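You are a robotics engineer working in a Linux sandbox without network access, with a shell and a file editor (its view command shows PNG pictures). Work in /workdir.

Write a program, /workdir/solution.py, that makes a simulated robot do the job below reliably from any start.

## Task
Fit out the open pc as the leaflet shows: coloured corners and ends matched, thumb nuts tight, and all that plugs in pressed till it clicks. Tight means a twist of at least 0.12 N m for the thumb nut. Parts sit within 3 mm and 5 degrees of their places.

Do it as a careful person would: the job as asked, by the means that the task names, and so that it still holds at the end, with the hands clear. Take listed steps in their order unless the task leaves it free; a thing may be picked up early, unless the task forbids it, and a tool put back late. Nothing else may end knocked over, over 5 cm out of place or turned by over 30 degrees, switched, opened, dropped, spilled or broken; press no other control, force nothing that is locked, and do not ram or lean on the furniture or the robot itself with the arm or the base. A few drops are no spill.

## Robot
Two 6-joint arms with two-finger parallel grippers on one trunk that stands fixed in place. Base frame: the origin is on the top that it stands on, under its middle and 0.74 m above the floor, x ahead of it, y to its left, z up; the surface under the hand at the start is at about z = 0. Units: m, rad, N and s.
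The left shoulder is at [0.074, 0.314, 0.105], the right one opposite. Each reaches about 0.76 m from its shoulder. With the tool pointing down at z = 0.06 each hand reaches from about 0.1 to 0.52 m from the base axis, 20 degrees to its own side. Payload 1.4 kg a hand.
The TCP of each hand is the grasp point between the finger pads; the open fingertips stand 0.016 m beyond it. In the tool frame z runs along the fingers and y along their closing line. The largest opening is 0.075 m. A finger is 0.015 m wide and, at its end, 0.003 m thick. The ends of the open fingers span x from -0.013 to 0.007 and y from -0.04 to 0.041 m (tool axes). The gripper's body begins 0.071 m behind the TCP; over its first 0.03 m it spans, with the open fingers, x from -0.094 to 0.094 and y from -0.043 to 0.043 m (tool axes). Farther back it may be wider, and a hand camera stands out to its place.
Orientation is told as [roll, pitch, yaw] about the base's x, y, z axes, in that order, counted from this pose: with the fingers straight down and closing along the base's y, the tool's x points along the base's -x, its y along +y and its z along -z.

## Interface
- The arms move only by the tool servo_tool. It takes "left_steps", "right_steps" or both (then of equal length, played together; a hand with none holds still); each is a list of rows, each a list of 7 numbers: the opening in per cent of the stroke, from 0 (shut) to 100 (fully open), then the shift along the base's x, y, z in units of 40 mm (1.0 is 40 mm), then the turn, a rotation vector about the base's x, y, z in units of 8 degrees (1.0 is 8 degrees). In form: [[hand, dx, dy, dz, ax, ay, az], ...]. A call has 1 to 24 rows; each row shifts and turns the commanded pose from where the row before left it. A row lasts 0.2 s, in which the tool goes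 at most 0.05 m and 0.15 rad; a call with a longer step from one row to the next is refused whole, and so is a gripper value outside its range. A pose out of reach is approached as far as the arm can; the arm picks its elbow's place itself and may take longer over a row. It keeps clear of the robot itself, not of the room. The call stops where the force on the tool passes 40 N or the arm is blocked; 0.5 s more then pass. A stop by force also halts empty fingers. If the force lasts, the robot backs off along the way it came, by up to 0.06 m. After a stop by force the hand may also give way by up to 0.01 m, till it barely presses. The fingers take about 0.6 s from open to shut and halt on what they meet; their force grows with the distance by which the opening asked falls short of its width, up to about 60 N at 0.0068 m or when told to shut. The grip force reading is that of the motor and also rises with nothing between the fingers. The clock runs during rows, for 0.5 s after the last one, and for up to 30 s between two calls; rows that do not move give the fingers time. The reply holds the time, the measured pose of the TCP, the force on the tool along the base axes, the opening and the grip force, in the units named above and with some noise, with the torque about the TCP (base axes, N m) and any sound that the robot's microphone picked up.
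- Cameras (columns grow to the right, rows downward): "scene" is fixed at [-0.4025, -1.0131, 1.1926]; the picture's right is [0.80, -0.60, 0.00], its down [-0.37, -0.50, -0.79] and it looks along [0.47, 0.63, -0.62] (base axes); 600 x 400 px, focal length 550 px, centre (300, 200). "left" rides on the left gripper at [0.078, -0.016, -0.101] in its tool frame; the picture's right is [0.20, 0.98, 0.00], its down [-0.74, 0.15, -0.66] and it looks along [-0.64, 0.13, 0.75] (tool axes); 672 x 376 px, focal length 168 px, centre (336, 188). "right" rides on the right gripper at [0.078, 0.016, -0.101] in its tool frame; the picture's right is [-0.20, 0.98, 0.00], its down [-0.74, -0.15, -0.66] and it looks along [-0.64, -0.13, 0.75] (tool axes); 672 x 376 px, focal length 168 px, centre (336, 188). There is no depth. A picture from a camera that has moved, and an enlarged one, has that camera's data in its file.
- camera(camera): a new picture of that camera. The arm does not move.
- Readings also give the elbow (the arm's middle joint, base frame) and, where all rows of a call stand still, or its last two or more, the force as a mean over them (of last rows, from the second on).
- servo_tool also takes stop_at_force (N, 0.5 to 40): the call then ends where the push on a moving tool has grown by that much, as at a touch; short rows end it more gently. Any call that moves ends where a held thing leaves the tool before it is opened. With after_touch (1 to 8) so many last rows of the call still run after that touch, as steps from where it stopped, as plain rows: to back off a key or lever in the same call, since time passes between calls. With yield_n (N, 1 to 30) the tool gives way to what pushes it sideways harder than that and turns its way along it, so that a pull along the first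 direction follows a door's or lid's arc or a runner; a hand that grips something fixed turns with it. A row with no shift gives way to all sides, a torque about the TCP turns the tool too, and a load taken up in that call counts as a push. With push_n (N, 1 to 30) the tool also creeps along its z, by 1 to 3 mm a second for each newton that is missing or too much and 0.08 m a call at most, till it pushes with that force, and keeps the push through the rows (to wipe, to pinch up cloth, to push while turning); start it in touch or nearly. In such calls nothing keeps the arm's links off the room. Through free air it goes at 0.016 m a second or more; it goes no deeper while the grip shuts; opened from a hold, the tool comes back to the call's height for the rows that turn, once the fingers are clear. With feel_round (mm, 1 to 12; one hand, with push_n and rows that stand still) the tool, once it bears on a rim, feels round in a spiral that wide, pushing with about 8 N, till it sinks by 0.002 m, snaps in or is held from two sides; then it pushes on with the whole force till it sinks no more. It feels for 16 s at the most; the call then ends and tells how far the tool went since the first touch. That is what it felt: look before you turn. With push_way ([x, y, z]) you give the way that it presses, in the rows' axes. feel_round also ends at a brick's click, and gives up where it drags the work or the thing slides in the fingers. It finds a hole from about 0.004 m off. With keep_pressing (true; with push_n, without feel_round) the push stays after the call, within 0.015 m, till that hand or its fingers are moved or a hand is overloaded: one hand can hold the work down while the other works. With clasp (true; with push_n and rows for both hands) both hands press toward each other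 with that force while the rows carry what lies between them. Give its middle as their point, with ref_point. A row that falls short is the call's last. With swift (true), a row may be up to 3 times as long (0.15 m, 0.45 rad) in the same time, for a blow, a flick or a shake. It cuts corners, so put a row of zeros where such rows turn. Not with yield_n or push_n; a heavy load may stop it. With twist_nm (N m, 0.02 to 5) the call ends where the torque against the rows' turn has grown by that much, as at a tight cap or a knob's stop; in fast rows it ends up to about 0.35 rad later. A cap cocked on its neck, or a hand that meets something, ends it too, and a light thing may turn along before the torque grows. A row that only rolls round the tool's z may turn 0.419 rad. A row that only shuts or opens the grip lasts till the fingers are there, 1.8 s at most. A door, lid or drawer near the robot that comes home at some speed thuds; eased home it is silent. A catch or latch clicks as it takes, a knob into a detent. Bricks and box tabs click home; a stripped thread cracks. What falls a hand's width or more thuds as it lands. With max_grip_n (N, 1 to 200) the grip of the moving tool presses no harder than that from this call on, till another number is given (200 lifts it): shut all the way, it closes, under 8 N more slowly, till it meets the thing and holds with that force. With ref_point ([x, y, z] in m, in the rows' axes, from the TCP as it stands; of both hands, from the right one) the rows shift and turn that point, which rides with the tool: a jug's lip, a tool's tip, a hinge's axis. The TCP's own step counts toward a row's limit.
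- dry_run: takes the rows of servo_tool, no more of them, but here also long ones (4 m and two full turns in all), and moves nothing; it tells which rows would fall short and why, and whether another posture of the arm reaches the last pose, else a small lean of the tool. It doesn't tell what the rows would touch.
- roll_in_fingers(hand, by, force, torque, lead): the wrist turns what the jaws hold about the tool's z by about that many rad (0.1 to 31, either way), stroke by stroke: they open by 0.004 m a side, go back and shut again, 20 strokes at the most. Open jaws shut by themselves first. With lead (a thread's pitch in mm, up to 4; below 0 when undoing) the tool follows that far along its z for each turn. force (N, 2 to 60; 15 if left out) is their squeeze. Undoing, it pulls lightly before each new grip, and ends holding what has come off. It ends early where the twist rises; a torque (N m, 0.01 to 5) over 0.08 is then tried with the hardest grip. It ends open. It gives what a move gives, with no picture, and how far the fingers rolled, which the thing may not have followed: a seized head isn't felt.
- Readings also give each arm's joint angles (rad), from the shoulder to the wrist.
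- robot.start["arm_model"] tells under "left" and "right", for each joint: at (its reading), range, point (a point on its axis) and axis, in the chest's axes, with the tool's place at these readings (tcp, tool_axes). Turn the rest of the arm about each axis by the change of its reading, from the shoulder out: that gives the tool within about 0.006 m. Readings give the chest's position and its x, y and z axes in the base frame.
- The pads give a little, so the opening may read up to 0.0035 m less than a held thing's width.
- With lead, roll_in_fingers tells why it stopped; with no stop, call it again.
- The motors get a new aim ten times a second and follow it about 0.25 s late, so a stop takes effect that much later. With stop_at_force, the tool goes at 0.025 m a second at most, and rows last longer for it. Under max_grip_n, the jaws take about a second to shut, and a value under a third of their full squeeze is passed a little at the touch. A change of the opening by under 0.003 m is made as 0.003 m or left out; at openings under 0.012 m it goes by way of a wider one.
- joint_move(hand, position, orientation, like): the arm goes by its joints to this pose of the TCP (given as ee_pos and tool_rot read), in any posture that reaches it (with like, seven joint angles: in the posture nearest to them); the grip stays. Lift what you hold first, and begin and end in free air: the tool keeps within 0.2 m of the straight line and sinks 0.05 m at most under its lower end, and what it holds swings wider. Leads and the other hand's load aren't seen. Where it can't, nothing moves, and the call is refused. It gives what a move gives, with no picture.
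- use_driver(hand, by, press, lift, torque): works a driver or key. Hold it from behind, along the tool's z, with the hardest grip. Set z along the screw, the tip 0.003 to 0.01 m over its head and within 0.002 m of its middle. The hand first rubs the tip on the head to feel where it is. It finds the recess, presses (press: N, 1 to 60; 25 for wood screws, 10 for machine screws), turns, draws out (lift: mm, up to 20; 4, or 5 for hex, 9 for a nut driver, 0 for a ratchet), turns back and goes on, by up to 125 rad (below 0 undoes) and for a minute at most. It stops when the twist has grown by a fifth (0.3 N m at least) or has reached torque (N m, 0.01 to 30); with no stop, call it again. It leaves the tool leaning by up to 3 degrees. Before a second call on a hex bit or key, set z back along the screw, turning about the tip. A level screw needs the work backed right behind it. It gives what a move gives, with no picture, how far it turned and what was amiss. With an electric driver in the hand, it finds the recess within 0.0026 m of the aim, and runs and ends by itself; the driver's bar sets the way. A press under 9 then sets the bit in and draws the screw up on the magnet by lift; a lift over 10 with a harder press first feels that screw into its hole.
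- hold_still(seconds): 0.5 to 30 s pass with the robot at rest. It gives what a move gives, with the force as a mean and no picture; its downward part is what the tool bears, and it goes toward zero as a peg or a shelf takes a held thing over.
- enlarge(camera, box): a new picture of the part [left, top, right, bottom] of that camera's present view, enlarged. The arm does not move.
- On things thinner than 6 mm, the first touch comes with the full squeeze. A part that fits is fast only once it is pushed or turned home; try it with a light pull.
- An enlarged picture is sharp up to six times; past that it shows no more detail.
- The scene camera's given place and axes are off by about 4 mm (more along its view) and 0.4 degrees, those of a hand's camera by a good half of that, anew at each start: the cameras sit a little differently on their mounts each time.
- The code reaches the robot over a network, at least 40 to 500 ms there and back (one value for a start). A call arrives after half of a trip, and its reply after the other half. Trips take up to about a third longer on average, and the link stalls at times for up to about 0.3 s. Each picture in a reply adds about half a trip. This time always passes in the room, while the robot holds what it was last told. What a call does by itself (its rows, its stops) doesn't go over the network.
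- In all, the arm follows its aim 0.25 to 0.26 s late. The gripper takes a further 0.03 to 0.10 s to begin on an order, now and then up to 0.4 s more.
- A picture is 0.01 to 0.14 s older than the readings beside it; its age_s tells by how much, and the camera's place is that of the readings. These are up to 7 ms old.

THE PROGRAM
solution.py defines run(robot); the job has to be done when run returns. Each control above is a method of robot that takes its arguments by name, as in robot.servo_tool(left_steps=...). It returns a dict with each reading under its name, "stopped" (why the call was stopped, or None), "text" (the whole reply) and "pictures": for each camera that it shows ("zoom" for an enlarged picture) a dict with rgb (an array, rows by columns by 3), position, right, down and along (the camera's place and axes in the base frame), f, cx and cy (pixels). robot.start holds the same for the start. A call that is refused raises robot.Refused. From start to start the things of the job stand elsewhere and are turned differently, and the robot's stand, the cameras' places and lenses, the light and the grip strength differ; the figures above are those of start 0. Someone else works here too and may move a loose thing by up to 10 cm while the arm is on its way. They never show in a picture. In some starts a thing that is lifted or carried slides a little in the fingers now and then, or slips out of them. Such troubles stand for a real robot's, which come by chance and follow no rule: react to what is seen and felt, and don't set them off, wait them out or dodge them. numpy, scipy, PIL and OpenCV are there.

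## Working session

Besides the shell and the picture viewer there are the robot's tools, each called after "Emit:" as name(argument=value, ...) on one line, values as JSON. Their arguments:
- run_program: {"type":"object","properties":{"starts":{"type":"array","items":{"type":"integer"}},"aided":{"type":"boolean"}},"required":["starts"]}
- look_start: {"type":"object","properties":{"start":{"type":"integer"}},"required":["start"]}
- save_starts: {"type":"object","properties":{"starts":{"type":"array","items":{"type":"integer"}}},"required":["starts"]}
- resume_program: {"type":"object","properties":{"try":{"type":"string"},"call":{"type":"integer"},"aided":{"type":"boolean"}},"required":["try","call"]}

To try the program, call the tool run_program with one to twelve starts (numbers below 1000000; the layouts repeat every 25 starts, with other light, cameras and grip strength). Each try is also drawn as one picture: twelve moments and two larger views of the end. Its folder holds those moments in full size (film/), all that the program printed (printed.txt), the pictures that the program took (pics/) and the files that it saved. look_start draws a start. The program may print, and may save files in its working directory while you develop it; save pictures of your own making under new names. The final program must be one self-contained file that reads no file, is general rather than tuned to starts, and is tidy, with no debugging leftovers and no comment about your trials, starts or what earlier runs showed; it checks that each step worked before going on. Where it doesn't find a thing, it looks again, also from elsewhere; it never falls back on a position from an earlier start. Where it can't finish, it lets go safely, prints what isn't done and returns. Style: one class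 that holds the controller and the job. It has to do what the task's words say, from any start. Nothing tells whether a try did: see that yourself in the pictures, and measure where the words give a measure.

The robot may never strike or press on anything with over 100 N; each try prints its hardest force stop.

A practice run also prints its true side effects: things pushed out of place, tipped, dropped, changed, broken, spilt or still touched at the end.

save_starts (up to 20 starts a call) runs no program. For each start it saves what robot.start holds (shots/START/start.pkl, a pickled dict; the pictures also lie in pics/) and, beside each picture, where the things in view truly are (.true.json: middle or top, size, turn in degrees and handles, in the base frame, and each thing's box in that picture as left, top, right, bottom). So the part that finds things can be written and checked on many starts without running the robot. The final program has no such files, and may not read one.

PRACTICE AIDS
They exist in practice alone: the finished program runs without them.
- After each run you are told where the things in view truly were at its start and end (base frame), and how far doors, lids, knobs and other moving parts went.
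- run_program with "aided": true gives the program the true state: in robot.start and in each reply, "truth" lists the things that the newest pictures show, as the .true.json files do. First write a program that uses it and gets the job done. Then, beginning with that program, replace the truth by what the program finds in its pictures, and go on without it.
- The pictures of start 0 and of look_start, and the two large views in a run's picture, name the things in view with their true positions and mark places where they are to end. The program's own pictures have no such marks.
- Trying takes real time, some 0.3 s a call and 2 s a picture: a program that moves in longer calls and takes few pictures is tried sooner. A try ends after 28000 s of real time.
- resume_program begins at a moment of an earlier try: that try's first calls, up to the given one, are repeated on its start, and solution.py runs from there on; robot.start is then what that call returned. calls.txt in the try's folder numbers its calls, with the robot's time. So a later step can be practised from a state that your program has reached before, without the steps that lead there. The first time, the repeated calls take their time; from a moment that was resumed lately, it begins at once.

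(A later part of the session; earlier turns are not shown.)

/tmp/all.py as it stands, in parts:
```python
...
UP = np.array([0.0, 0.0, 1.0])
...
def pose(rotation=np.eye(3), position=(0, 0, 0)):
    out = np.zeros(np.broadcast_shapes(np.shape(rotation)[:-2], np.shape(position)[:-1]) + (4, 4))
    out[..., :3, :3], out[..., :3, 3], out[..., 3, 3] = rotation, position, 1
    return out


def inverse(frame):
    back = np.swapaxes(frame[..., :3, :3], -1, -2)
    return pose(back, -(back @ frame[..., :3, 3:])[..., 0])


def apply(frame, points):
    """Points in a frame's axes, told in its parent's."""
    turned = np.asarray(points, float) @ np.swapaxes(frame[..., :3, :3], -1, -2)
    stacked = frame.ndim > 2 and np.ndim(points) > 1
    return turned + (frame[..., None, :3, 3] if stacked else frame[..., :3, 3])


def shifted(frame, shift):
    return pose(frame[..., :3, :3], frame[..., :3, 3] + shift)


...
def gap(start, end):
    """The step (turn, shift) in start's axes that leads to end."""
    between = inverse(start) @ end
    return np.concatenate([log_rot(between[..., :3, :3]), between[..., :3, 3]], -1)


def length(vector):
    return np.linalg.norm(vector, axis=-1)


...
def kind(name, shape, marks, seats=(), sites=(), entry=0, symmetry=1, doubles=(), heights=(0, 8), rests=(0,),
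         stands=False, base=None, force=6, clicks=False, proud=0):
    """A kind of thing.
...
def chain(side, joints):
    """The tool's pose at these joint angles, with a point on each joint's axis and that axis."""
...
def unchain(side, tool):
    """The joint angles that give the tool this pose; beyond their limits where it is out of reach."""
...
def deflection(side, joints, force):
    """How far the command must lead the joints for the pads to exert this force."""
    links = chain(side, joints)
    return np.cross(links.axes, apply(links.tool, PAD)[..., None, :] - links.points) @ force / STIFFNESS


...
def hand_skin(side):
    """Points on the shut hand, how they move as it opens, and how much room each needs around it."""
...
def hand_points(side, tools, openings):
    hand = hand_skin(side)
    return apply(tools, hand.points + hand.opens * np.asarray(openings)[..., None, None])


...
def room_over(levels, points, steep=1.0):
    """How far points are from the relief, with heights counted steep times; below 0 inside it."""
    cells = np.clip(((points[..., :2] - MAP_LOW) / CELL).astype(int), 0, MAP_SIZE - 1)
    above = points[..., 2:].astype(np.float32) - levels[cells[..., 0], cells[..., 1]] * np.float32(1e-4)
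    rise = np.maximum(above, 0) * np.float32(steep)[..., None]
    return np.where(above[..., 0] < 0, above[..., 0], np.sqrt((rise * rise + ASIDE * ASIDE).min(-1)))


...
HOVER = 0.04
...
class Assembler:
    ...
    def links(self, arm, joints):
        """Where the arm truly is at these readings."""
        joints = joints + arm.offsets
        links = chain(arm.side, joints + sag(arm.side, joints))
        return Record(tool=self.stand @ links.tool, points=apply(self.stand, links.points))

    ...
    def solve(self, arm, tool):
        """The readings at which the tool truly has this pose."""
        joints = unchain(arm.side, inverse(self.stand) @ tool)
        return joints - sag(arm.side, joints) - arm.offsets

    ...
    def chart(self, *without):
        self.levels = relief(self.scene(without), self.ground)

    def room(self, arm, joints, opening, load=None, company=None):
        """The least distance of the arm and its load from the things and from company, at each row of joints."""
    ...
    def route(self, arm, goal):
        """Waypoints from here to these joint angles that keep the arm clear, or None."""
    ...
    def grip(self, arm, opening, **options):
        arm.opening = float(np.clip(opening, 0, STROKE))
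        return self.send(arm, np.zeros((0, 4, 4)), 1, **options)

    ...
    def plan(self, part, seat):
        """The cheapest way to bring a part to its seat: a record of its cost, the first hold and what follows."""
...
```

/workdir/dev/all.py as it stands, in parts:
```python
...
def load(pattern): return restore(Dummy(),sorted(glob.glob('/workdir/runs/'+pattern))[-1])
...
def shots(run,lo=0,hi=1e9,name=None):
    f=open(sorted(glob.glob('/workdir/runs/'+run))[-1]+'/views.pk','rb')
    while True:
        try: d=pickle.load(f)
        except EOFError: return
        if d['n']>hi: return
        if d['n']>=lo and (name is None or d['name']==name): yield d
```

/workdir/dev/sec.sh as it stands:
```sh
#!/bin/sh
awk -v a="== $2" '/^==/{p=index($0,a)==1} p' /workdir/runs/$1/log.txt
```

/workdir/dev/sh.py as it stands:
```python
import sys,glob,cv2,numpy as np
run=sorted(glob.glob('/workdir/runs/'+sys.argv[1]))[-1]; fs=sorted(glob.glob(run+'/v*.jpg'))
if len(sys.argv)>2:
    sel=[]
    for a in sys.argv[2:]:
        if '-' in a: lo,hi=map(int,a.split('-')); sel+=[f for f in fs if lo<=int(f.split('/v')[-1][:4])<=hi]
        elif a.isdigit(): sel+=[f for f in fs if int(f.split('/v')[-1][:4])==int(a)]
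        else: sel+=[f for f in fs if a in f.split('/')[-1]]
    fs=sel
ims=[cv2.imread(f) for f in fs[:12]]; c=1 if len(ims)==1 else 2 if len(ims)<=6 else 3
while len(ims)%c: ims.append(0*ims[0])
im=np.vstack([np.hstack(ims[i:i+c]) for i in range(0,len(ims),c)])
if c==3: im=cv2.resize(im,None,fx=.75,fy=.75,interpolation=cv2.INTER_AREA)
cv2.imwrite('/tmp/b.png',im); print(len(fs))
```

```bash
cd /workdir; dev/sec.sh 032_start6 7.0 | cut -c1-260 | head -12; dev/sec.sh 032_start4 10.0 | cut -c1-220 | head -14;  dev/sec.sh 032_start8 2.3 | grep -v register | cut -c1-160 | tail -32 | head -24
```

```text
== 7.0 network card
[2072] plan network card holds [1, 0] ends [0.3 0.6] cost 7.2 left hand_over
[2075] STOPPED stopped in row 15 (left hand): the force on the tool passed its limit at 46 N (the readings are from after the stop); the commanded pose is now the measured one
Trying again: the left arm was held up: stopped in row 15 (left hand): the force on the tool passed its limit at 46 N (the readings are from after the stop); the commanded pose is now the measured one.
[2080] plan network card holds [1, 0] ends [0.7 0.8] cost 9.8 left hand_over
[2084] inspect network card found 0.52 look 0.42 [  8.2   7.4  -0.7   0.4   2.6 -45.1] at [ 88.8 329.   13.9]
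[2084] plan network card holds [0, 0] ends [0.4 0.8] cost inf
[2094] look_around network card 0.1 [ 89.1 331.6  10.5] up [1.  0.1 0.1] merit 0.28
Trying again: no way was found to fit the network card.
[2100] plan network card holds [0, 0] ends [0.7 1. ] cost inf
[2110] look_around network card 0.1 [ 90.5 328.3  18.1] up [1.  0.1 0. ] merit 0.26
Trying again: no way was found to fit the network card.
== 10.0 power supply
[5157] plan power supply holds [0, 6] ends [1.1 inf] cost 6.3 right set_down
[5161] inspect power supply found 0.64 look 0.35 [-0.5  0.3  0.1 -0.3 -5.7 -1. ] at [ 584.6 -161.3   -1.8]
[5161] plan power supply holds [0, 6] ends [1.1 inf] cost 6.2 right set_down
[5166] inspect power supply found 0.65 look 0.35 [-0.   0.1  0.   2.2 -0.3 -2. ] at [ 584.2 -160.6   -2. ]
[5178] load power supply views 1 found 0.42 width 49.8 [-1.6  4.7  0.4 -0.7 -0.4  8.2]
[5178] plan power supply holds [0, 1] ends [1.1 inf] cost 5.5 right set_down
Trying again: no clear way for the right arm.
[5183] plan power supply holds [0, 1] ends [1.4 inf] cost 6.6 right set_down
[5188] load power supply views 1 found 0.27 width 49.8 [-0.  -0.2  0.3  0.5  0.2 -1. ]
[5202] plan power supply holds [12, 12] ends [1.3 inf] cost 1.9 left insert
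[5207] inspect power supply found 0.75 look 0.47 [-0.6 -0.1 -0.3  0.4 -2.2 -1.5] at [189.7 114.8  -0.8]
[5216] load power supply views 1 found 0.63 width 49.8 [ 0.1 -0.1 -0.1 -1.  -0.2 -0.7]
[5216] plan power supply holds [1, 0] ends [1.4 inf] cost 1.6 left insert
  File "solution.py", line 1336, in send
    reply = self.note(self.robot.servo_tool(**{arm.name + "_steps": rows[first:first + 24].tolist()}, **options))
                      ~~~~~~~~~~~~~~~~~~~~~^^^^^^^^^^^^^^^^^^^^^^^^^^^^^^^^^^^^^^^^^^^^^^^^^^^^^^^^^^^^^^^^^^^^^
  File "solution.py", line 2355, in call
    s.n+=1; r=f(**a); s.t=r.get('time_s',s.t)
              ~^^^^^
           ~~~~~~~~~~~~^^
Refused: row 1 steps farther than a row can; nothing moved

~~~~~^^^^^
  File "solution.py", line 1889, in relax
    self.ease(arm, arm.joints, 2)
    ~~~~~~~~~^^^^^^^^^^^^^^^^^^^^
  File "solution.py", line 1866, in ease
    reply = self.send(arm, chain(arm.side, start + shares[:, None] * (joints - start)).tool, rest, **options)
  File "solution.py", line 1336, in send
    reply = self.note(self.robot.servo_tool(**{arm.name + "_steps": rows[first:first + 24].tolist()}, **options))
                      ~~~~~~~~~~~~~~~~~~~~~^^^^^^^^^^^^^^^^^^^^^^^^^^^^^^^^^^^^^^^^^^^^^^^^^^^^^^^^^^^^^^^^^^^^^
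  File "solution.py", line 2355, in call
    s.n+=1; r=f(**a); s.t=r.get('time_s',s.t)
```

View /workdir/runs/032_start6/film.png

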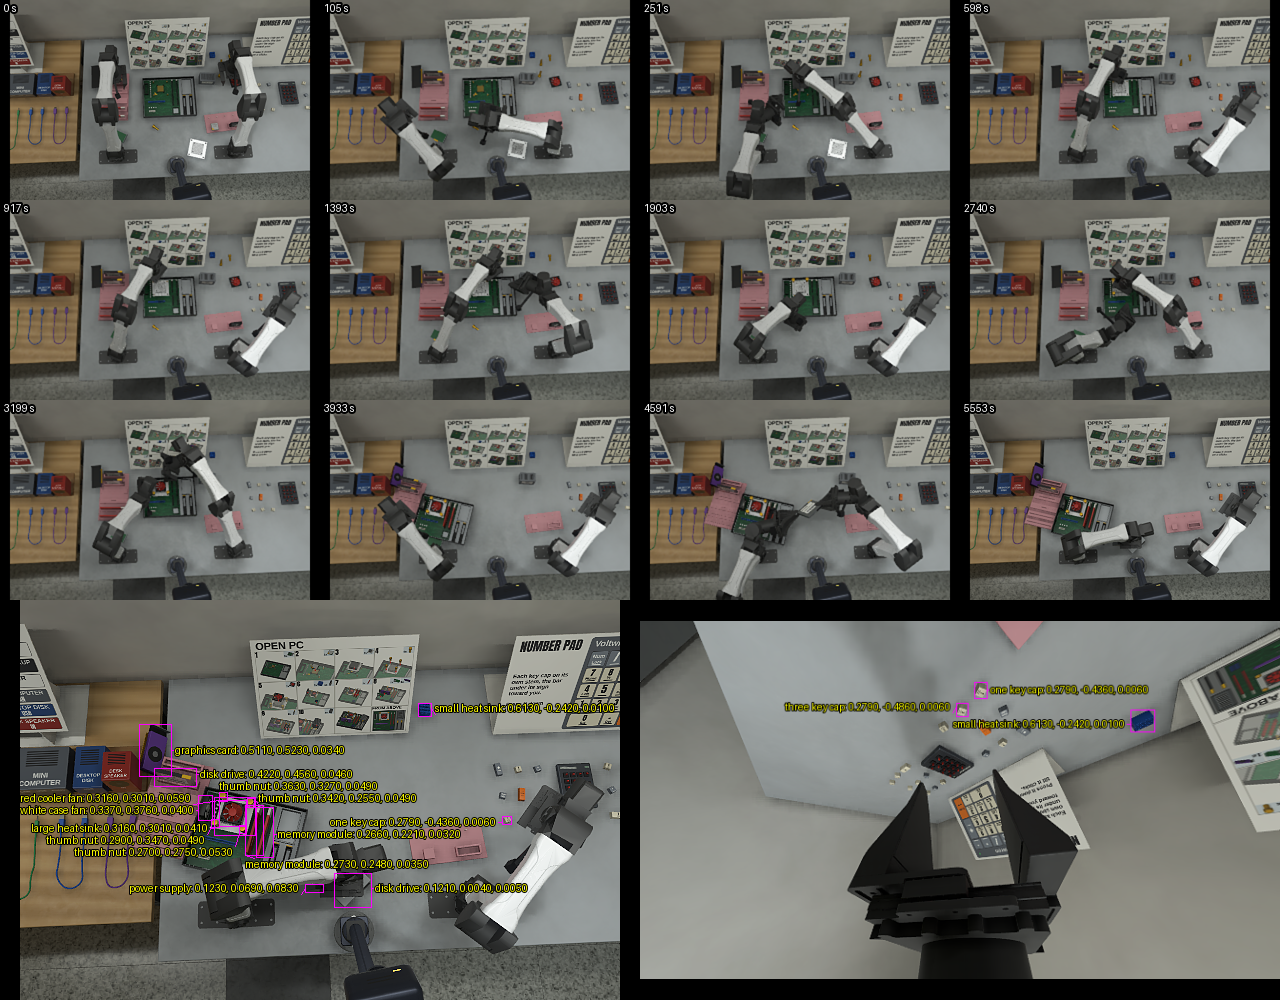

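```bash
cd /workdir; sed -n 2068,2078p runs/032_start6/calls.txt; cat > /tmp/t.py <<'E'
exec(open('/workdir/dev/all.py').read())
a=load('032_start6/state_2072*'); k=a.kinds[7]; part=[t for t in a.things if t.kind and t.kind.name==k.name][0]
p=a.plan(part,k.seats[0]); arm=p.hold.arm; grip=p.hold.grip; a.chart()
print(arm.joints*100, unchain(1,arm.aim)*100, a.tool(arm)[:3,3]*1e3)
tool=shifted(part.pose@grip.pose,HOVER*UP); q=a.solve(arm,tool); print(q*100, tool[:3,3]*1e3)
arm.opening=grip.width+.01;arm.width=arm.opening
w=a.route(arm,q); print(np.array(w)*100)
b=load('032_start6/state_2075*'); print(b.arms[0].joints*100,b.tool(b.arms[0])[:3,3]*1e3,b.arms[0].force)
Q=np.r_[[arm.joints],w]
for x,y in zip(Q,Q[1:]):
    qq=np.linspace(x,y,8); print(a.room(arm,qq,arm.opening)*1e3, a.links(arm,qq).tool[:,2,3]*1e3)
E
python3 /tmp/t.py; dev/sec.sh 032_start6 6.1 | tail -8 | cut -c1-150
```

```text
2068 3802.2 s servo_tool
2069 3803.2 s servo_tool
2070 3805.2 s servo_tool
2071 3805.2 s enlarge
2072 3805.4 s enlarge
2073 3811.0 s servo_tool
2074 3816.5 s servo_tool
2075 3820.1 s servo_tool
2076 3821.9 s servo_tool
2077 3822.7 s joint_move
2078 3825.2 s servo_tool
[2072] plan network card holds [1, 0] ends [0.3 0.6] cost 7.2 left hand_over
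[ 79.2  67.  124.4 100.5 168.2  69.5] [ 79.3  65.9 117.9 105.2 170.2  69.4] [370.8 -19.6  39.7]
[-60.7 -17.5 234.6 123.  139.8  40.4] [168.7 322.8  60.2]
[[ 79.2  37.  139.4  96.  168.2  69.5]
 [-60.7 -17.5 234.6 123.  139.8  40.4]
 [-60.7 -17.5 234.6 123.  139.8  40.4]]
[-45.4  -8.8 225.8  94.6  77.8  55.9] [291.9 267.2 103.3] [-0.9  1.  -2.4]
[-10.3  -1.    3.    4.6   7.9  22.8  46.8  59. ] [ 39.7  52.3  64.7  76.9  88.9 100.7 112.2 123.4]
[59.  50.7 47.  51.1 62.7 64.9 54.8 27.6] [123.4 111.6 100.6  90.5  81.4  73.3  66.2  60.2]
[27.6 27.6 27.6 27.6 27.6 27.6 27.6 27.6] [60.2 60.2 60.2 60.2 60.2 60.2 60.2 60.2]
[2062]   seen [0.1 0.2 0.2 0.3 0.3 4.3] height 4.6
[2064]    press 8 moved [-1.3  0.1 -2.2] F [-1.2  2.  15.2]
[2065]    press 16 moved [-2.6  1.3 -4.8] F [-1.   1.3 22.4]
[2066]    press 22 moved [ -3.3   2.  -12.8] F [-0.9  0.9 26.7]
[2066] pressed 22 F [-0.9  0.9 26.7] click
[2071]    register left found 0.50 [ 0.3 -0.   0.6] [ 2.8  1.1 -1.5]
[2072]    register right found 0.45 [-0.1 -0.1  0. ] [0.5 1.1 0.2]
[2072] seated memory module views 2 found 0.47 [-1.7  0.2  0.3  0.5 -0.1  0.5]
```

```bash
cd /workdir; cat > /tmp/t.py <<'E'
exec(open('/workdir/dev/all.py').read())
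for d in shots('032_start6',2060,2073):
    print(d['n'],d['name'],d['arms'][0]['width'],d['arms'][0]['joints']*100, (inverse(d['frame'])@d['views'][0]['tool'])[:3,3]*1e3)
a=load('032_start6/state_2072*'); print(a.arms[0].force,a.arms[0].width,a.arms[0].opening)
E
python3 /tmp/t.py; python3 dev/sh.py 032_start6 2062 2072
```

```text
2061 base 0.0065 [ 80.4  69.3 116.8 103.6 173.1  66.3] [ 20.6 -46.4  49.5]
2062 base 0.0065 [ 80.4  69.3 116.8 103.6 173.1  66.3] [ -51.8 -203.7  195.6]
2062 load 0.0065 [ 80.4  69.3 116.8 103.6 173.1  66.3] [-2.   0.3 32. ]
2071 base 0.0171 [ 79.2  67.  124.4 100.5 168.2  69.5] [  9.8 -43.3  38. ]
2072 base 0.0171 [ 79.2  67.  124.4 100.5 168.2  69.5] [ -52.  -203.4  195.5]
2072 seated 0.0171 [ 79.2  67.  124.4 100.5 168.2  69.5] [-12.8   2.9  24.1]
[ 3.6 -4.   0.9] 0.0171 0.0166
6
```

View /tmp/b.png

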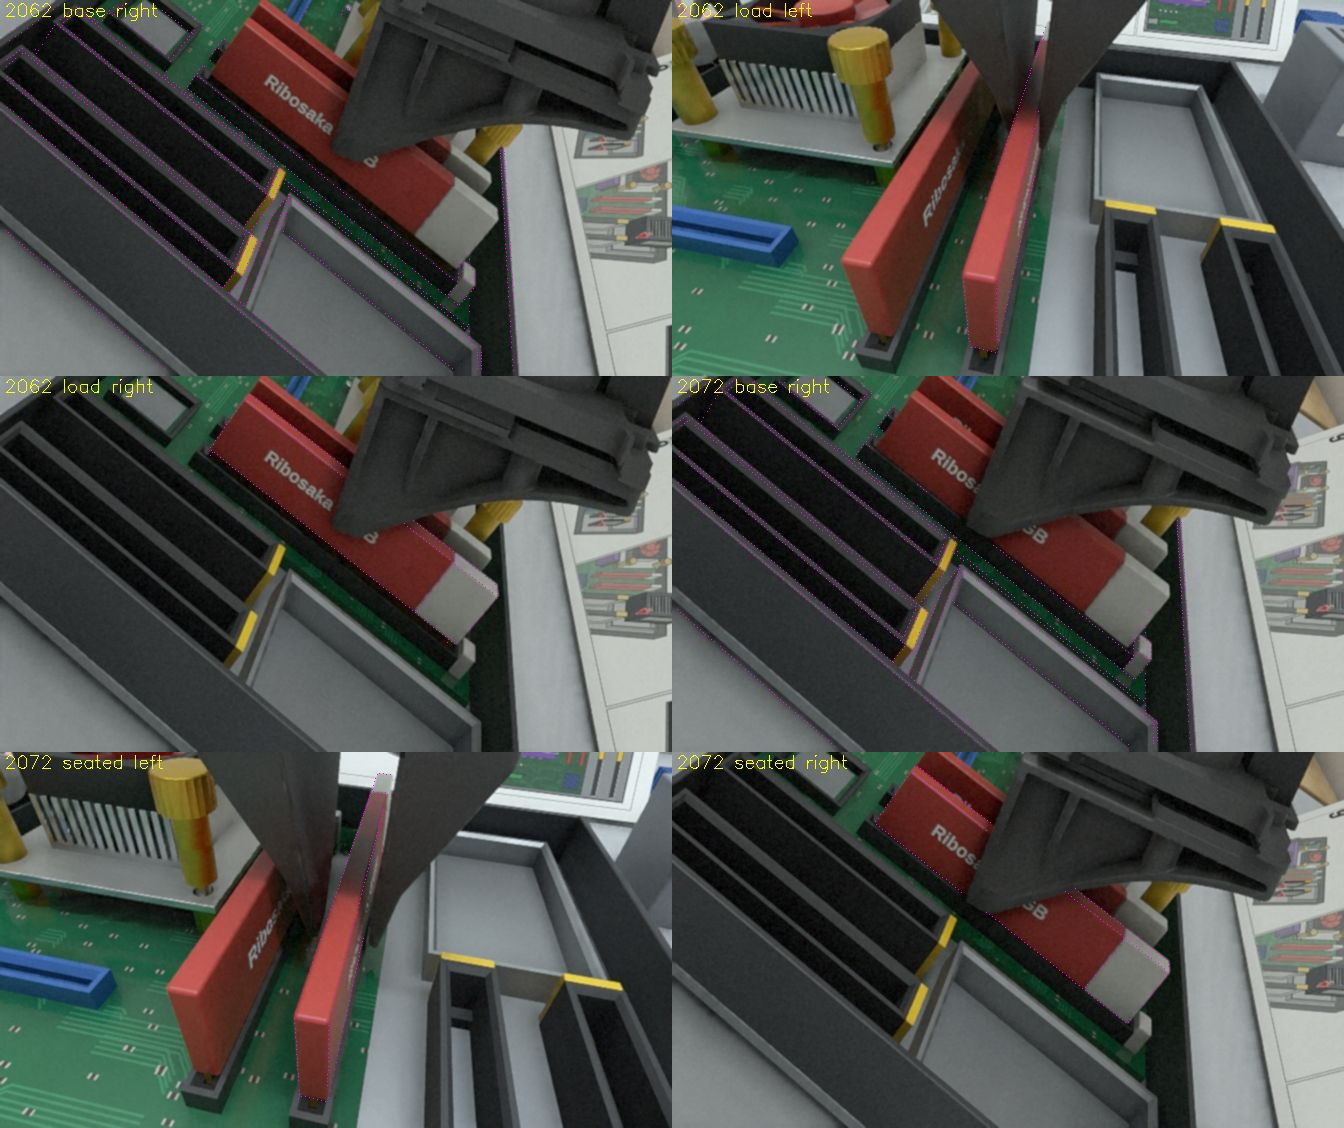

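```bash
cd /workdir; dev/sec.sh 032_start8 2.3 | grep -v "register\|^ \|^~\|^Trace\|^$" | cut -c1-130 | tail -n +12| head -50
```

```text
[1667] plan thumb nut holds [0, 1] ends [0.8 0.6] cost 5.6 right hand_over
[1673] load thumb nut views 2 found 0.40 width 9.8 [ 0.   1.   0.1  1.2  0.2 -2. ]
[1676] offer found 0.51 [-0.1 -0.1 -0.2  1.2  1.5 -7.4]
[1680] offer found 0.58 [ 0.3  0.3 -0.3  0.4  0.4 -0.2]
[1686] closed width 15.1 for 17.2
[1690] load thumb nut views 1 found 0.61 width 15.1 [-3.  -7.8 -1.2 -2.1  0.5  2.4]
[1690] plan thumb nut holds [1, 0] ends [0.8 0.6] cost 1.2 left insert
[1696] load thumb nut views 2 found 0.24 width 15.1 [-0.2  2.7 -0.2  0.8 -0.6 -1.1]
[1700] load thumb nut views 2 found 0.26 width 15.1 [ 0.   0.   0.   0.4 -0.1 -0.6]
[1715] touch [ 0.1  0.6  0.1 -0.9  0.5  2.3] height 2.3
[1717] load thumb nut views 2 found 0.29 width 15.1 [ 0.2 -2.1  0.1 -0.9  0.3  1.2]
[1717]   seen [ 0.6 -1.2  0.2 -0.1  0.6  2.2] height 2.3
[1719]    press 8 moved [-0.7 -0.7 -2.3] F [ 0.6 -2.6  7.9]
[1719] pressed 8 F [ 0.6 -2.6  7.9] silent
[1725] seated thumb nut views 2 found 0.11 [ -4.8  -6.4   0.1  26.2  -3.7 -15.9]
Trying again: the thumb nut is not to be seen in its seat.
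While clearing the hands, the left arm was held up: out of reach.
[1749] look_around thumb nut 0.14 nothing
[1775] look_around thumb nut 0.25 nothing
[1813] look_around thumb nut 2 nothing
Trying again: no thumb nut was found.
[1835] look_around thumb nut 0.14 nothing
[1861] look_around thumb nut 0.25 nothing
Trying again: the right arm was held up: out of reach.
FAILED thumb nut Refused('row 1 steps farther than a row can; nothing moved')
Refused: row 1 steps farther than a row can; nothing moved
Refused: row 1 steps farther than a row can; nothing moved
```

```bash
cd /workdir; python3 dev/sh.py 032_start8 1690 1696 1717 1724-1725; python3 - <<'E'
import cv2,glob
fs=[f for n in ('1690_load0','1696_load0','1696_load1','1717_load0','1717_load1','1725_seated1') for f in glob.glob('/workdir/runs/032_start8/v%s.jpg'%n)]
import numpy as np
ims=[cv2.imread(f) for f in fs]
cv2.imwrite('/tmp/b.png',np.vstack([np.hstack(ims[i:i+2]) for i in (0,2,4)]))
E
```

```text
11
```

View /tmp/b.png

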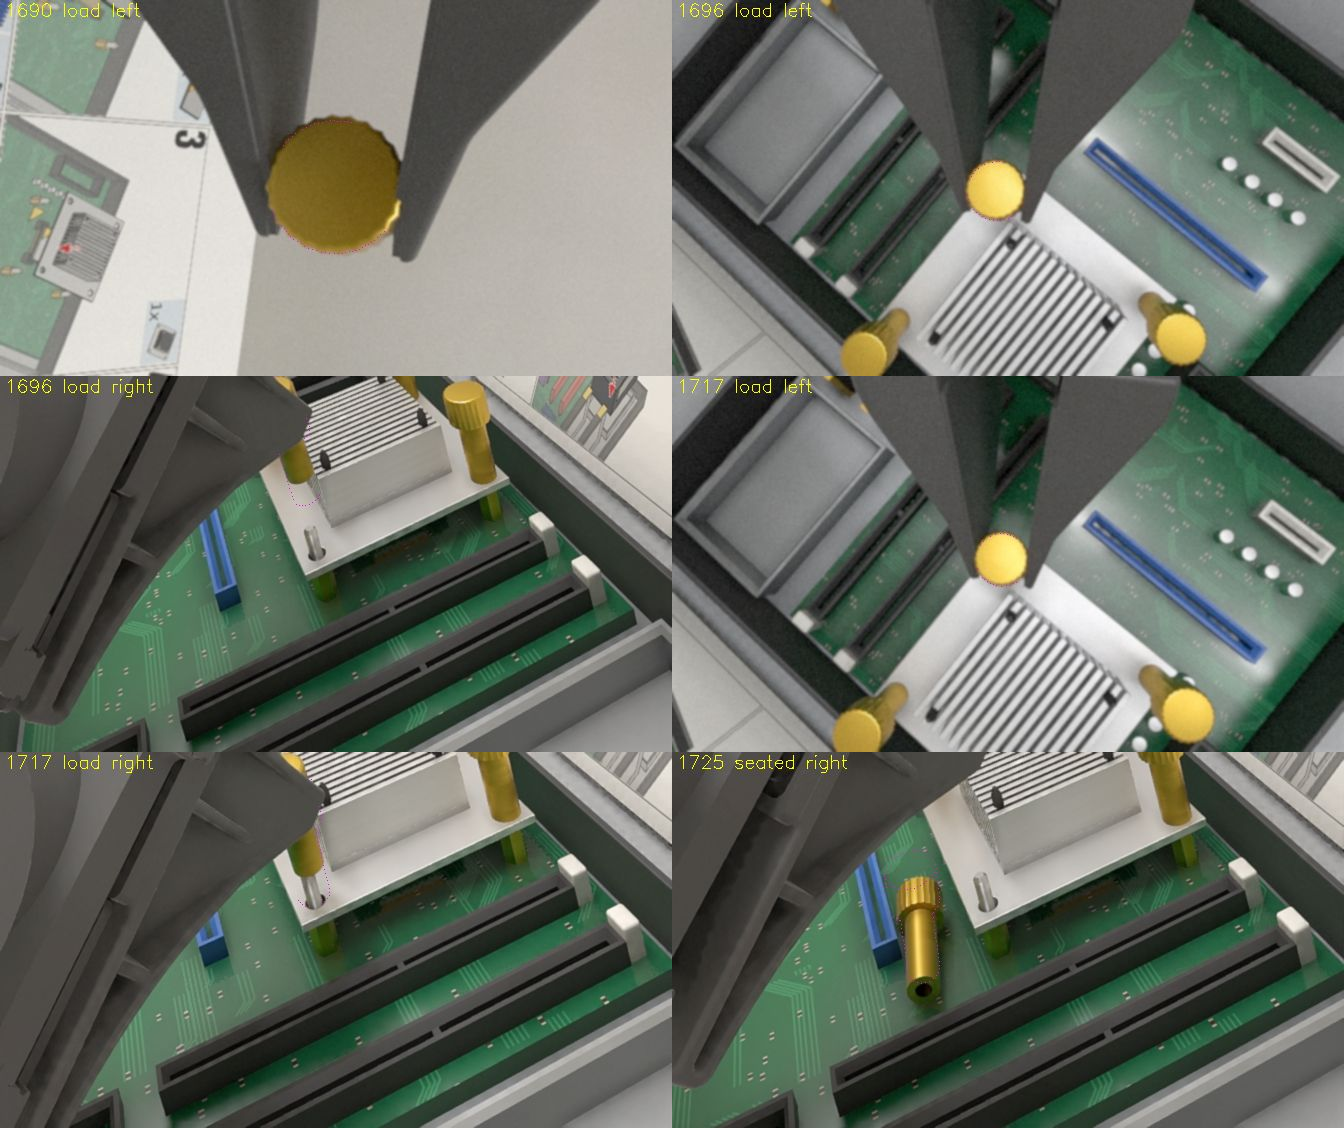

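```bash
cd /workdir; cat > dev/pick.py <<'E'
import cv2,glob,sys,numpy as np
# usage: pick.py run:call_name ...
ims=[]
for a in sys.argv[1:]:
    r,n=a.split(':'); lo=int(n.split('_')[0]); nm=n.split('_')[1]
    fs=[f for f in sorted(glob.glob('/workdir/runs/%s/v*_%s*.jpg'%(r.replace('s','_start'),nm))) if int(f.split('/v')[-1][:4])>=lo]
    n0=fs[0].split('/v')[-1][:4]; ims+=[cv2.imread(f) for f in fs if f.split('/v')[-1][:4]==n0]
c=1 if len(ims)==1 else 2 if len(ims)<=6 else 3
while len(ims)%c: ims.append(0*ims[0])
im=np.vstack([np.hstack(ims[i:i+c]) for i in range(0,len(ims),c)])
if c==3: im=cv2.resize(im,None,fx=.75,fy=.75,interpolation=cv2.INTER_AREA)
cv2.imwrite('/tmp/b.png',im)
E
for x in "5 7.0" "1 7.0" "1 2.1" "5 3.0" "0 10.0" "4 0.0"; do set -- $x; echo "# $x"; dev/sec.sh 032_start$1 $2 | grep -E "  seen|Trying" | cut -c1-70 | head -5; done
```

```text
# 5 7.0
[2012]   seen [ 0.3  0.2 -0.1 -0.2 -0.1  7.6] height 7.8
[2029]   seen [ 0.2  0.1 -0.1 -0.3 -1.   7.6] height 7.8
[2047]   seen [-0.2 -0.   0.1  0.6 -1.2  8. ] height 8.1
[2067]   seen [-0.1  0.3 -0.  -3.1 -1.5  7.7] height 7.8
[2088]   seen [-0.5 -0.  -0.1 -0.7 -2.   8. ] height 8.3
# 1 7.0
[3609]   seen [ 0.2 -0.4 -0.1  0.1  0.   8.5] height 8.6
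[3624]   seen [ 0.1  0.  -0.  -0.6 -0.2  8.7] height 8.8
[3637]   seen [ 0.1 -0.  -0.1  1.3 -0.2  8.8] height 8.8
[3654]   seen [ 0.2  0.1 -0.  -0.9 -0.1  8.7] height 8.8
[3676]   seen [-0.3  0.3 -0.2 -0.7  5.7  9.4] height 9.6
# 1 2.1
[683]   seen [-0.   0.4  0.2  0.7 -0.7 14.6] height 14.6
[695]   seen [-0.  -0.3 -0.2  0.5  0.3 14. ] height 14.1
[705]   seen [ 0.1 -0.3  0.1  1.9 -0.6 13.2] height 13.2
[720]   seen [ 0.3  0.2 -0.1 -1.5 -0.6 11.2] height 11.2
[730]   seen [-0.1  0.2  0.   0.3  2.5 12.5] height 12.5
# 5 3.0
[1304]   seen [-0.  -0.3  0.2  0.9  0.2  4.5] height 4.7
[1318]   seen [ 0.  -0.1 -0.3  0.8  0.4  4.5] height 4.6
[1327]   seen [-0.  -0.1  0.2  1.   0.4  4.9] height 5.0
[1342]   seen [-1.  -0.6  0.  -1.8 -1.9  8.5] height 9.3
[1357]   seen [ 1.4 -0.7  0.2  1.2  1.5  8.7] height 9.8
# 0 10.0
Trying again: the right arm was held up: stopped in row 6 (right hand)
Trying again: the power supply slipped out of the fingers.
[6301]   seen [-0.8 -0.7 -0.2  3.4 -1.  28.3] height 29.2
[6324]   seen [ 0.2  0.2 -0.6 -3.5  0.3 19.8] height 20.0
[6340]   seen [-0.   0.1 -0.2 -4.5 -0.1 19.8] height 19.9
# 4 0.0
[210]   seen [-0.1 -0.2 -0.   0.  -0.2  1.3] height 1.4
[229]   seen [-0.3  0.2  0.   0.1 -0.1  1.3] height 1.4
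[248]   seen [ 0.4 -1.2  0.4  1.9  0.2  2.8] height 3.4
[269]   seen [-0.3 -7.3 -2.5  4.9  2.2 -6.3] height -3.8
```

```bash
cd /workdir; python3 dev/pick.py 032s5:2012_load 032s1:3609_load 032s1:683_load 032s5:1304_load 032s4:210_load 032s0:60_load
```

```text
(no output)
```

View /tmp/b.png

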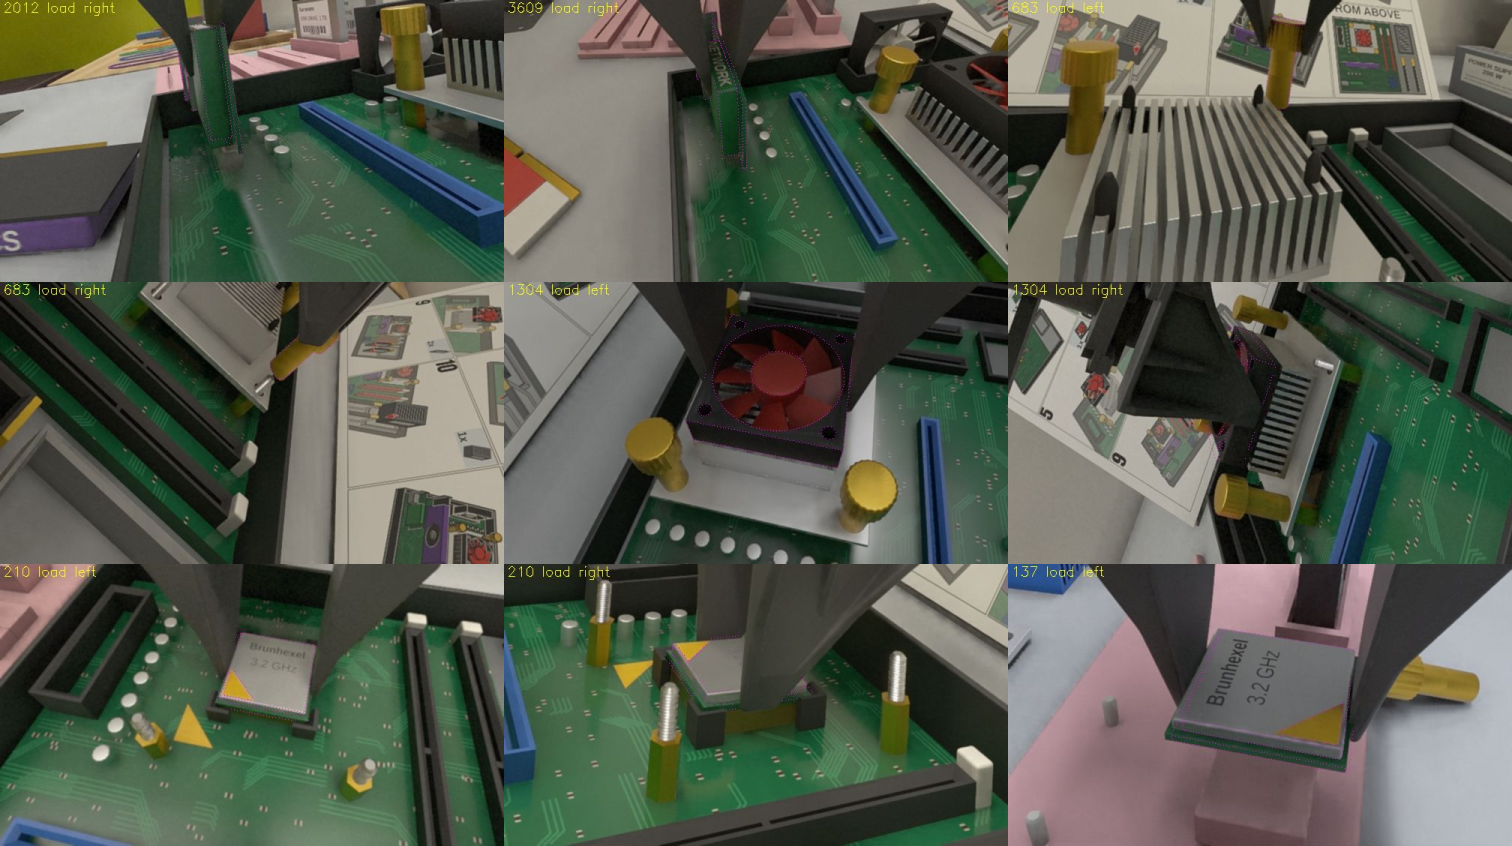

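```bash
cd /workdir; cat > /tmp/t.py <<'E'
exec(open('/workdir/dev/all.py').read())
import zlib
for s in (0,1,4,5,6,8):
    out=[]
    for f in sorted(glob.glob('/workdir/runs/032_start%d/state_*after*'%s)):
        d,n=pickle.loads(zlib.decompress(open(f,'rb').read()))
        out.append(f.split('after_')[1][:-4]+':'+'/'.join('%.0f'%(np.abs(unchain(a.side,a.aim)-a.joints).max()*1e3) for a in d['arms']))
    print(s,' '.join(out))
E
python3 /tmp/t.py; grep -c joint_move runs/032_start1/calls.txt; sed -n 600,620p runs/032_start1/calls.txt | tr '\n' ' '; dev/sec.sh 032_start1 2.1 | sed -n 14,32p | cut -c1-120; grep -c "NO WITNESS" runs/032*/log.txt
```

```text
0 0_0:8/9 1_0:3/8 2_0:3/9 2_1:1/5 2_2:1/13 2_3:1/16 3_0:0/0 4_0:5/19 5_0:6/5 6_0:7/0 6_1:0/0 7_0:16/16 8_0:0/0 9_0:11/0 9_1:13/4 10_0:7/0
1 0_0:2/7 1_0:5/10 2_0:10/5 2_1:13/1 2_2:17/1 2_3:0/0 3_0:7/6 4_0:7/8 5_0:7/37 6_0:12/12 6_1:3/0 7_0:1/8 8_0:13/10 9_0:6/11 9_1:0/0
4 0_0:25/5 1_0:28/5 2_0:3/9 2_1:2/9 2_2:0/18 2_3:1/7 3_0:18/10 4_0:14/30 5_0:18/7 6_0:4/0 6_1:10/5 7_0:8/4 8_0:7/20 9_0:12/50 9_1:0/0
5 0_0:9/9 1_0:27/37 2_0:7/5 2_1:2/11 2_2:2/11 2_3:0/0 3_0:10/5 4_0:7/10 5_0:22/10 6_0:41/20 6_1:64/18 7_0:13/26 8_0:22/34 9_0:9/5 9_1:2/12 10_0:58/8
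6 0_0:11/28 1_0:5/8 2_0:2/11 2_1:3/19 2_2:1/13 2_3:0/0 3_0:4/9 4_0:0/1 5_0:20/3 6_0:57/6 6_1:64/10 7_0:0/1 8_0:0/0 9_0:7/0 9_1:0/0
8 0_0:8/12 1_0:6/11 2_0:2/12 2_1:2/23 2_2:3/20
109
600 1224.1 s servo_tool 601 1225.0 s servo_tool 602 1230.2 s servo_tool 603 1232.1 s servo_tool 604 1233.2 s servo_tool 605 1237.2 s servo_tool 606 1239.3 s servo_tool 607 1241.5 s servo_tool 608 1243.6 s servo_tool 609 1244.9 s servo_tool 610 1245.8 s servo_tool 611 1247.2 s servo_tool 612 1249.1 s servo_tool 613 1250.2 s servo_tool 614 1251.2 s servo_tool 615 1252.5 s servo_tool 616 1253.5 s joint_move 617 1257.7 s servo_tool 618 1257.9 s enlarge 619 1258.3 s enlarge 620 1263.3 s servo_tool [666]    register left found 0.36 [-0.1  0.3 -0.2] [-0.2 -0.4 -1.2]
[667]    register right found 0.43 [ 0.4  0.  -0.2] [-0.2  1.2 -0.3]
[667] load thumb nut views 2 found 0.40 width 15.5 [ 0.5 -5.6 -0.4  2.9 -0.2 -3.7]
[671]    register left found 0.36 [ 0.   0.1 -0.1] [-0.6 -1.5 -1. ]
[672]    register right found 0.44 [ 0.4  0.1 -0.1] [-0.4  1.2 -0.5]
[672] load thumb nut views 2 found 0.43 width 15.5 [-0.3 -0.1  0.3 -0.   0.   0.1]
[681] touch [ 0.  -0.1  0.1  0.8 -0.1 14.8] height 14.8
[682]    register left found 0.38 [-0.   0.2  0.1] [-0.7 -1.  -1. ]
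[683]    register right found 0.42 [ 0.4  0.1 -0.1] [-0.6  1.1 -0.9]
[683] load thumb nut views 2 found 0.44 width 15.5 [-0.1 -0.6  0.1  0.   0.   0.2]
[683]   seen [-0.   0.4  0.2  0.7 -0.7 14.6] height 14.6
[693] touch [ 0.   0.1 -0.1  0.4  0.1 13.7] height 13.7
[694]    register left found 0.38 [-0.   0.1 -0. ] [-0.4 -1.2 -0.9]
[695]    register right found 0.41 [ 0.4  0.1 -0.1] [-0.6  1.4 -0.9]
[695] load thumb nut views 2 found 0.41 width 15.5 [ 0.   0.4  0.  -0.  -0.1 -0.4]
[695]   seen [-0.  -0.3 -0.2  0.5  0.3 14. ] height 14.1
[703] touch [-0.   0.   0.   0.5 -0.3 13.2] height 13.2
[704]    register left found 0.37 [-0.   0.2  0. ] [-0.3 -0.9 -1. ]
[705]    register right found 0.42 [ 0.4  0.1 -0. ] [-0.9  1.5 -0.8]
runs/032_start0/log.txt:0
runs/032_start1/log.txt:2
runs/032_start4/log.txt:2
runs/032_start5/log.txt:1
runs/032_start6/log.txt:0
runs/032_start8/log.txt:0
```

```bash
cd /workdir; cat > /tmp/t.py <<'E'
exec(open('/workdir/dev/all.py').read())
a=load('032_start1/state_0619*'); arm=a.arms[0]
for d in shots('032_start1',683,760,'load'):
    q=d['arms'][0]['joints']; L=a.links(arm,q); P=hand_points(1,L.tool,0.0155); r=room_over(a.levels,P); k=(r-hand_skin(1).room).argmin()
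    print(d['n'],'room',a.room(arm,q[None],.0155)*1e3,'pt',hand_skin(1).points[k]*1e3,'raw %.1f'%(r[k]*1e3),'pc',apply(inverse(a.pc.pose),P[k])*1e3,'z',L.tool[:3,2]*100,'q',q*100,'lowest',P[hand_skin(1).room>.006][:,2].min()*1e3)
E
python3 /tmp/t.py; dev/sec.sh 032_start1 2.1 | grep -E "plan|  seen" | cut -c1-100 | tail -12; grep -B1 -A3 "NO WITNESS" runs/032_start1/log.txt | cut -c1-100 | head -12; dev/sec.sh 032_start5 7.0 | sed -n 14,24p | cut -c1-100
```

```text
683 room [29.9] pt [ 6.3  3.4 11. ] raw 18.5 pc [88.1 20.7 73. ] z [ 60.9 -36.3 -70.5] q [ 88.7  66.8 123.   45.9 182.7  23.9] lowest 73.25408327885248
695 room [29.2] pt [ 6.3  3.4 11. ] raw 18.1 pc [88.2 19.8 72.4] z [ 60.5 -36.5 -70.7] q [ 88.6  67.4 122.1  46.5 182.2  23.6] lowest 73.20103544044342
705 room [28.3] pt [ 6.3  0.1 13.7] raw 16.1 pc [87.3 17.2 69.6] z [ 61.  -36.5 -70.4] q [ 88.7  66.4 124.4  44.8 182.7  23.9] lowest 71.59498486253649
720 room [23.8] pt [6.3 0.2 9.1] raw 16.6 pc [87.8 17.8 70.4] z [ 61.4 -36.7 -69.9] q [ 88.4  67.3 124.3  43.3 182.7  23.6] lowest 68.13538187023019
730 room [27.] pt [ 6.3  0.1 13.7] raw 15.7 pc [87.1 13.7 69.1] z [ 61.6 -36.3 -69.9] q [ 89.5  67.3 123.4  44.5 183.8  23.9] lowest 69.81355959155695
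745 room [25.7] pt [ 6.3  3.4 11. ] raw 16.6 pc [90.8 21.2 70.3] z [ 61.5 -36.2 -70.1] q [ 88.4  67.2 123.8  44.2 183.1  23.2] lowest 69.37514131211927
760 room [22.5] pt [6.3 4.4 6. ] raw 15.3 pc [84.9 20.4 71.9] z [ 62.2 -36.2 -69.4] q [ 89.6  67.  125.4  42.3 184.5  24.3] lowest 66.18069904027962
[683]   seen [-0.   0.4  0.2  0.7 -0.7 14.6] height 14.6
[695]   seen [-0.  -0.3 -0.2  0.5  0.3 14. ] height 14.1
[705]   seen [ 0.1 -0.3  0.1  1.9 -0.6 13.2] height 13.2
[720]   seen [ 0.3  0.2 -0.1 -1.5 -0.6 11.2] height 11.2
[730]   seen [-0.1  0.2  0.   0.3  2.5 12.5] height 12.5
[745]   seen [ 0.1  0.2 -0.1 -1.  -2.  12.2] height 12.2
[760]   seen [ 0.2  0.9  0.2 -0.6  1.8 10.2] height 10.3
[773]   seen [-0.4 -0.4 -0.1 -1.9 -2.3 15.9] height 15.9
[782]   seen [ 0.4  0.4  0.   1.  -2.3 10.6] height 10.6
[795]   seen [-0.2  0.3  0.4 -2.1  1.6 13.3] height 13.3
[802] plan thumb nut holds [1, 0] ends [1.4 0.6] cost 1.3 left insert
[842]   seen [ 3.2  0.6  1.1 -0.6  1.5  5.2] height 5.5
[3591] plan network card holds [0, 1] ends [0.4 0.3] cost 0.5 right insert
[3593] NO WITNESS 373
[3594]    register right found 0.48 [0.1 0.3 1.8] [ 0.6  1.4 -0. ]
[3594] load network card views 1 found 0.16 width 9.8 [ 0.   0.2  0.1  0.3  0.2 -0.3]
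[3599]    register right found 0.54 [-0.  -0.1  2. ] [-0.5 -7.7 -1.3]
--
[3774] plan network card holds [0, 1] ends [0.7 1.6] cost 3.4 right insert
[3775] NO WITNESS 391
[3776]    register right found 0.48 [0.  0.2 1.9] [-0.2 -5.6 -0.5]
[3776] load network card views 1 found 0.18 width 9.8 [-0.   0.1 -0.   0.1  0.  -0.2]
[3778]    register right found 0.46 [0.  0.2 1.8] [-0.5 -0.4 -0.3]
[1990] load network card views 1 found 0.34 width 9.6 [ 0.1  0.7  0.1  0.2  0.2 -1. ]
[1998]    register right found 0.45 [-0.2  0.   0.2] [ 0.6 -1.4 -1.3]
[1998] load network card views 1 found 0.32 width 9.6 [-0.   0.2 -0.   0.3  0.  -0.4]
[2011] touch [ 0.3  0.1 -0.1 -0.1  0.1  6.3] height 6.5
[2012]    register right found 0.42 [-0.2  0.1  0.3] [ 0.5 -1.1 -0.1]
[2012] load network card views 1 found 0.28 width 9.6 [ 0.   0.1  0.1  0.3  0.  -0.4]
[2012]   seen [ 0.3  0.2 -0.1 -0.2 -0.1  7.6] height 7.8
[2028] touch [ 0.2  0.2  0.2 -0.9  0.4  7.2] height 7.4
[2029]    register right found 0.39 [-0.2  0.   0.1] [ 1.3 -1.9  0.3]
[2029] load network card views 1 found 0.27 width 9.6 [ 0.  -0.   0.1  0.4  0.1 -0.5]
[2029]   seen [ 0.2  0.1 -0.1 -0.3 -1.   7.6] height 7.8
```

```bash
cd /workdir; cat > /tmp/t.py <<'E'
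exec(open('/workdir/dev/all.py').read())
import re
for s in (0,1,4,5,6):
    run='032_start%d'%s; txt=open('runs/'+run+'/log.txt').read()
    L=[(d['n'],d['shape'],d['views'][0]['joints'],d['views'][0]['arm']) for d in shots(run,name='load')]
    last=None
    for m in re.finditer(r'(?:press (\d+) moved \[(.*?)\] F \[(.*?)\]\n)\[(\d+)\] STOPPED stopped in row (\d+) \(\w+ hand\): (.{20}).*\n.*? press (\d+)',txt):
        n=int(m[4]); l=[x for x in L if x[0]<=n][-1]
        if l[0]==last: continue
        last=l[0]; side=1 if l[3]=='left' else -1; q=l[2]; o=[]
        for F in (int(m[1]),int(m[7])):
            d=deflection(side,q,-F*UP); g=gap(chain(side,q).tool,chain(side,q+d).tool); o.append('%d: %.0fmm %.2frad dq%.2f'%(F,length(g[3:])*1e3,length(g[:3]),np.abs(d).max()))
        print(s,n,l[1][:4],m[6][4:14],o,'moved',m[2].split()[-1],'F',m[3].split()[-1],'row',m[5])
E
python3 /tmp/t.py
```

```text
0 1722 memo arm was bl ['38: 101mm 0.22rad dq0.18', '41: 109mm 0.24rad dq0.20'] moved -11.1 F 33.8 row 5
0 1857 memo arm was bl ['38: 125mm 0.43rad dq0.18', '41: 134mm 0.46rad dq0.20'] moved -12. F 31.5 row 6
0 2048 memo arm was bl ['38: 124mm 0.43rad dq0.18', '41: 133mm 0.46rad dq0.20'] moved -11.6 F 34.8 row 5
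0 2273 memo arm was bl ['38: 131mm 0.46rad dq0.18', '41: 140mm 0.50rad dq0.20'] moved -11.7 F 35. row 6
0 2481 memo arm was bl ['38: 138mm 0.49rad dq0.18', '41: 147mm 0.53rad dq0.20'] moved -11.3 F 34.5 row 5
0 2610 memo force on t ['41: 181mm 0.69rad dq0.34', '44: 192mm 0.74rad dq0.36'] moved -12.8 F 33.9 row 4
0 2753 memo force on t ['41: 172mm 0.66rad dq0.32', '44: 183mm 0.71rad dq0.34'] moved -11.6 F 35.1 row 3
0 3196 grap force on t ['41: 97mm 0.37rad dq0.19', '44: 103mm 0.39rad dq0.21'] moved -8.6 F 34.9 row 5
1 1768 case arm was bl ['35: 134mm 0.44rad dq0.20', '38: 145mm 0.48rad dq0.21'] moved -13.9 F 31.7 row 4
1 2064 memo arm was bl ['22: 141mm 0.45rad dq0.18', '27: 171mm 0.55rad dq0.22'] moved -9.4 F 20.6 row 7
1 2572 memo arm was bl ['27: 141mm 0.44rad dq0.21', '31: 160mm 0.50rad dq0.25'] moved -11.6 F 26.3 row 6
1 2788 memo arm was bl ['31: 165mm 0.53rad dq0.22', '35: 184mm 0.60rad dq0.25'] moved -18.3 F 26.2 row 6
1 3229 memo arm was bl ['22: 131mm 0.41rad dq0.15', '27: 159mm 0.50rad dq0.19'] moved -8.9 F 22.2 row 7
1 4168 disk force on t ['41: 63mm 0.17rad dq0.13', '44: 67mm 0.18rad dq0.13'] moved -8.2 F 35.1 row 6
1 4677 disk force on t ['44: 64mm 0.15rad dq0.14', '47: 68mm 0.16rad dq0.14'] moved -8.7 F 35.2 row 4
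4 2048 memo force on t ['41: 98mm 0.16rad dq0.18', '44: 105mm 0.17rad dq0.20'] moved -10.1 F 35.3 row 3
4 2145 memo force on t ['38: 92mm 0.14rad dq0.17', '41: 100mm 0.15rad dq0.19'] moved -9.8 F 33.7 row 6
4 3544 memo force on t ['38: 88mm 0.15rad dq0.17', '41: 95mm 0.17rad dq0.18'] moved -9.7 F 35.5 row 5
4 4723 grap arm was bl ['16: 130mm 0.40rad dq0.21', '22: 175mm 0.56rad dq0.29'] moved -6.3 F 16.5 row 8
4 4855 grap arm was bl ['8: 64mm 0.20rad dq0.10', '16: 125mm 0.39rad dq0.20'] moved -3. F 7.6 row 9
4 4926 grap arm was bl ['16: 124mm 0.39rad dq0.19', '22: 167mm 0.53rad dq0.27'] moved -5.9 F 15.3 row 8
5 1578 case arm was bl ['16: 104mm 0.37rad dq0.22', '22: 141mm 0.51rad dq0.30'] moved -3.8 F 16.5 row 8
5 2430 netw arm was bl ['16: 125mm 0.41rad dq0.23', '22: 168mm 0.56rad dq0.31'] moved -6.2 F 18.5 row 8
5 2583 disk arm was bl ['38: 103mm 0.24rad dq0.18', '41: 111mm 0.26rad dq0.20'] moved -10.6 F 33.7 row 6
5 2651 disk arm was bl ['38: 106mm 0.25rad dq0.18', '41: 114mm 0.27rad dq0.20'] moved -10.8 F 31.6 row 6
5 2843 disk arm was bl ['35: 120mm 0.40rad dq0.18', '38: 130mm 0.43rad dq0.20'] moved -11.1 F 31.4 row 6
5 2939 disk arm was bl ['35: 118mm 0.39rad dq0.18', '38: 128mm 0.42rad dq0.20'] moved -11.3 F 30.1 row 6
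5 3242 powe arm was bl ['31: 121mm 0.35rad dq0.19', '35: 136mm 0.40rad dq0.21'] moved -12.1 F 26.9 row 5
6 1754 case arm was bl ['22: 139mm 0.50rad dq0.30', '27: 168mm 0.62rad dq0.37'] moved -10.8 F 21.1 row 7
```

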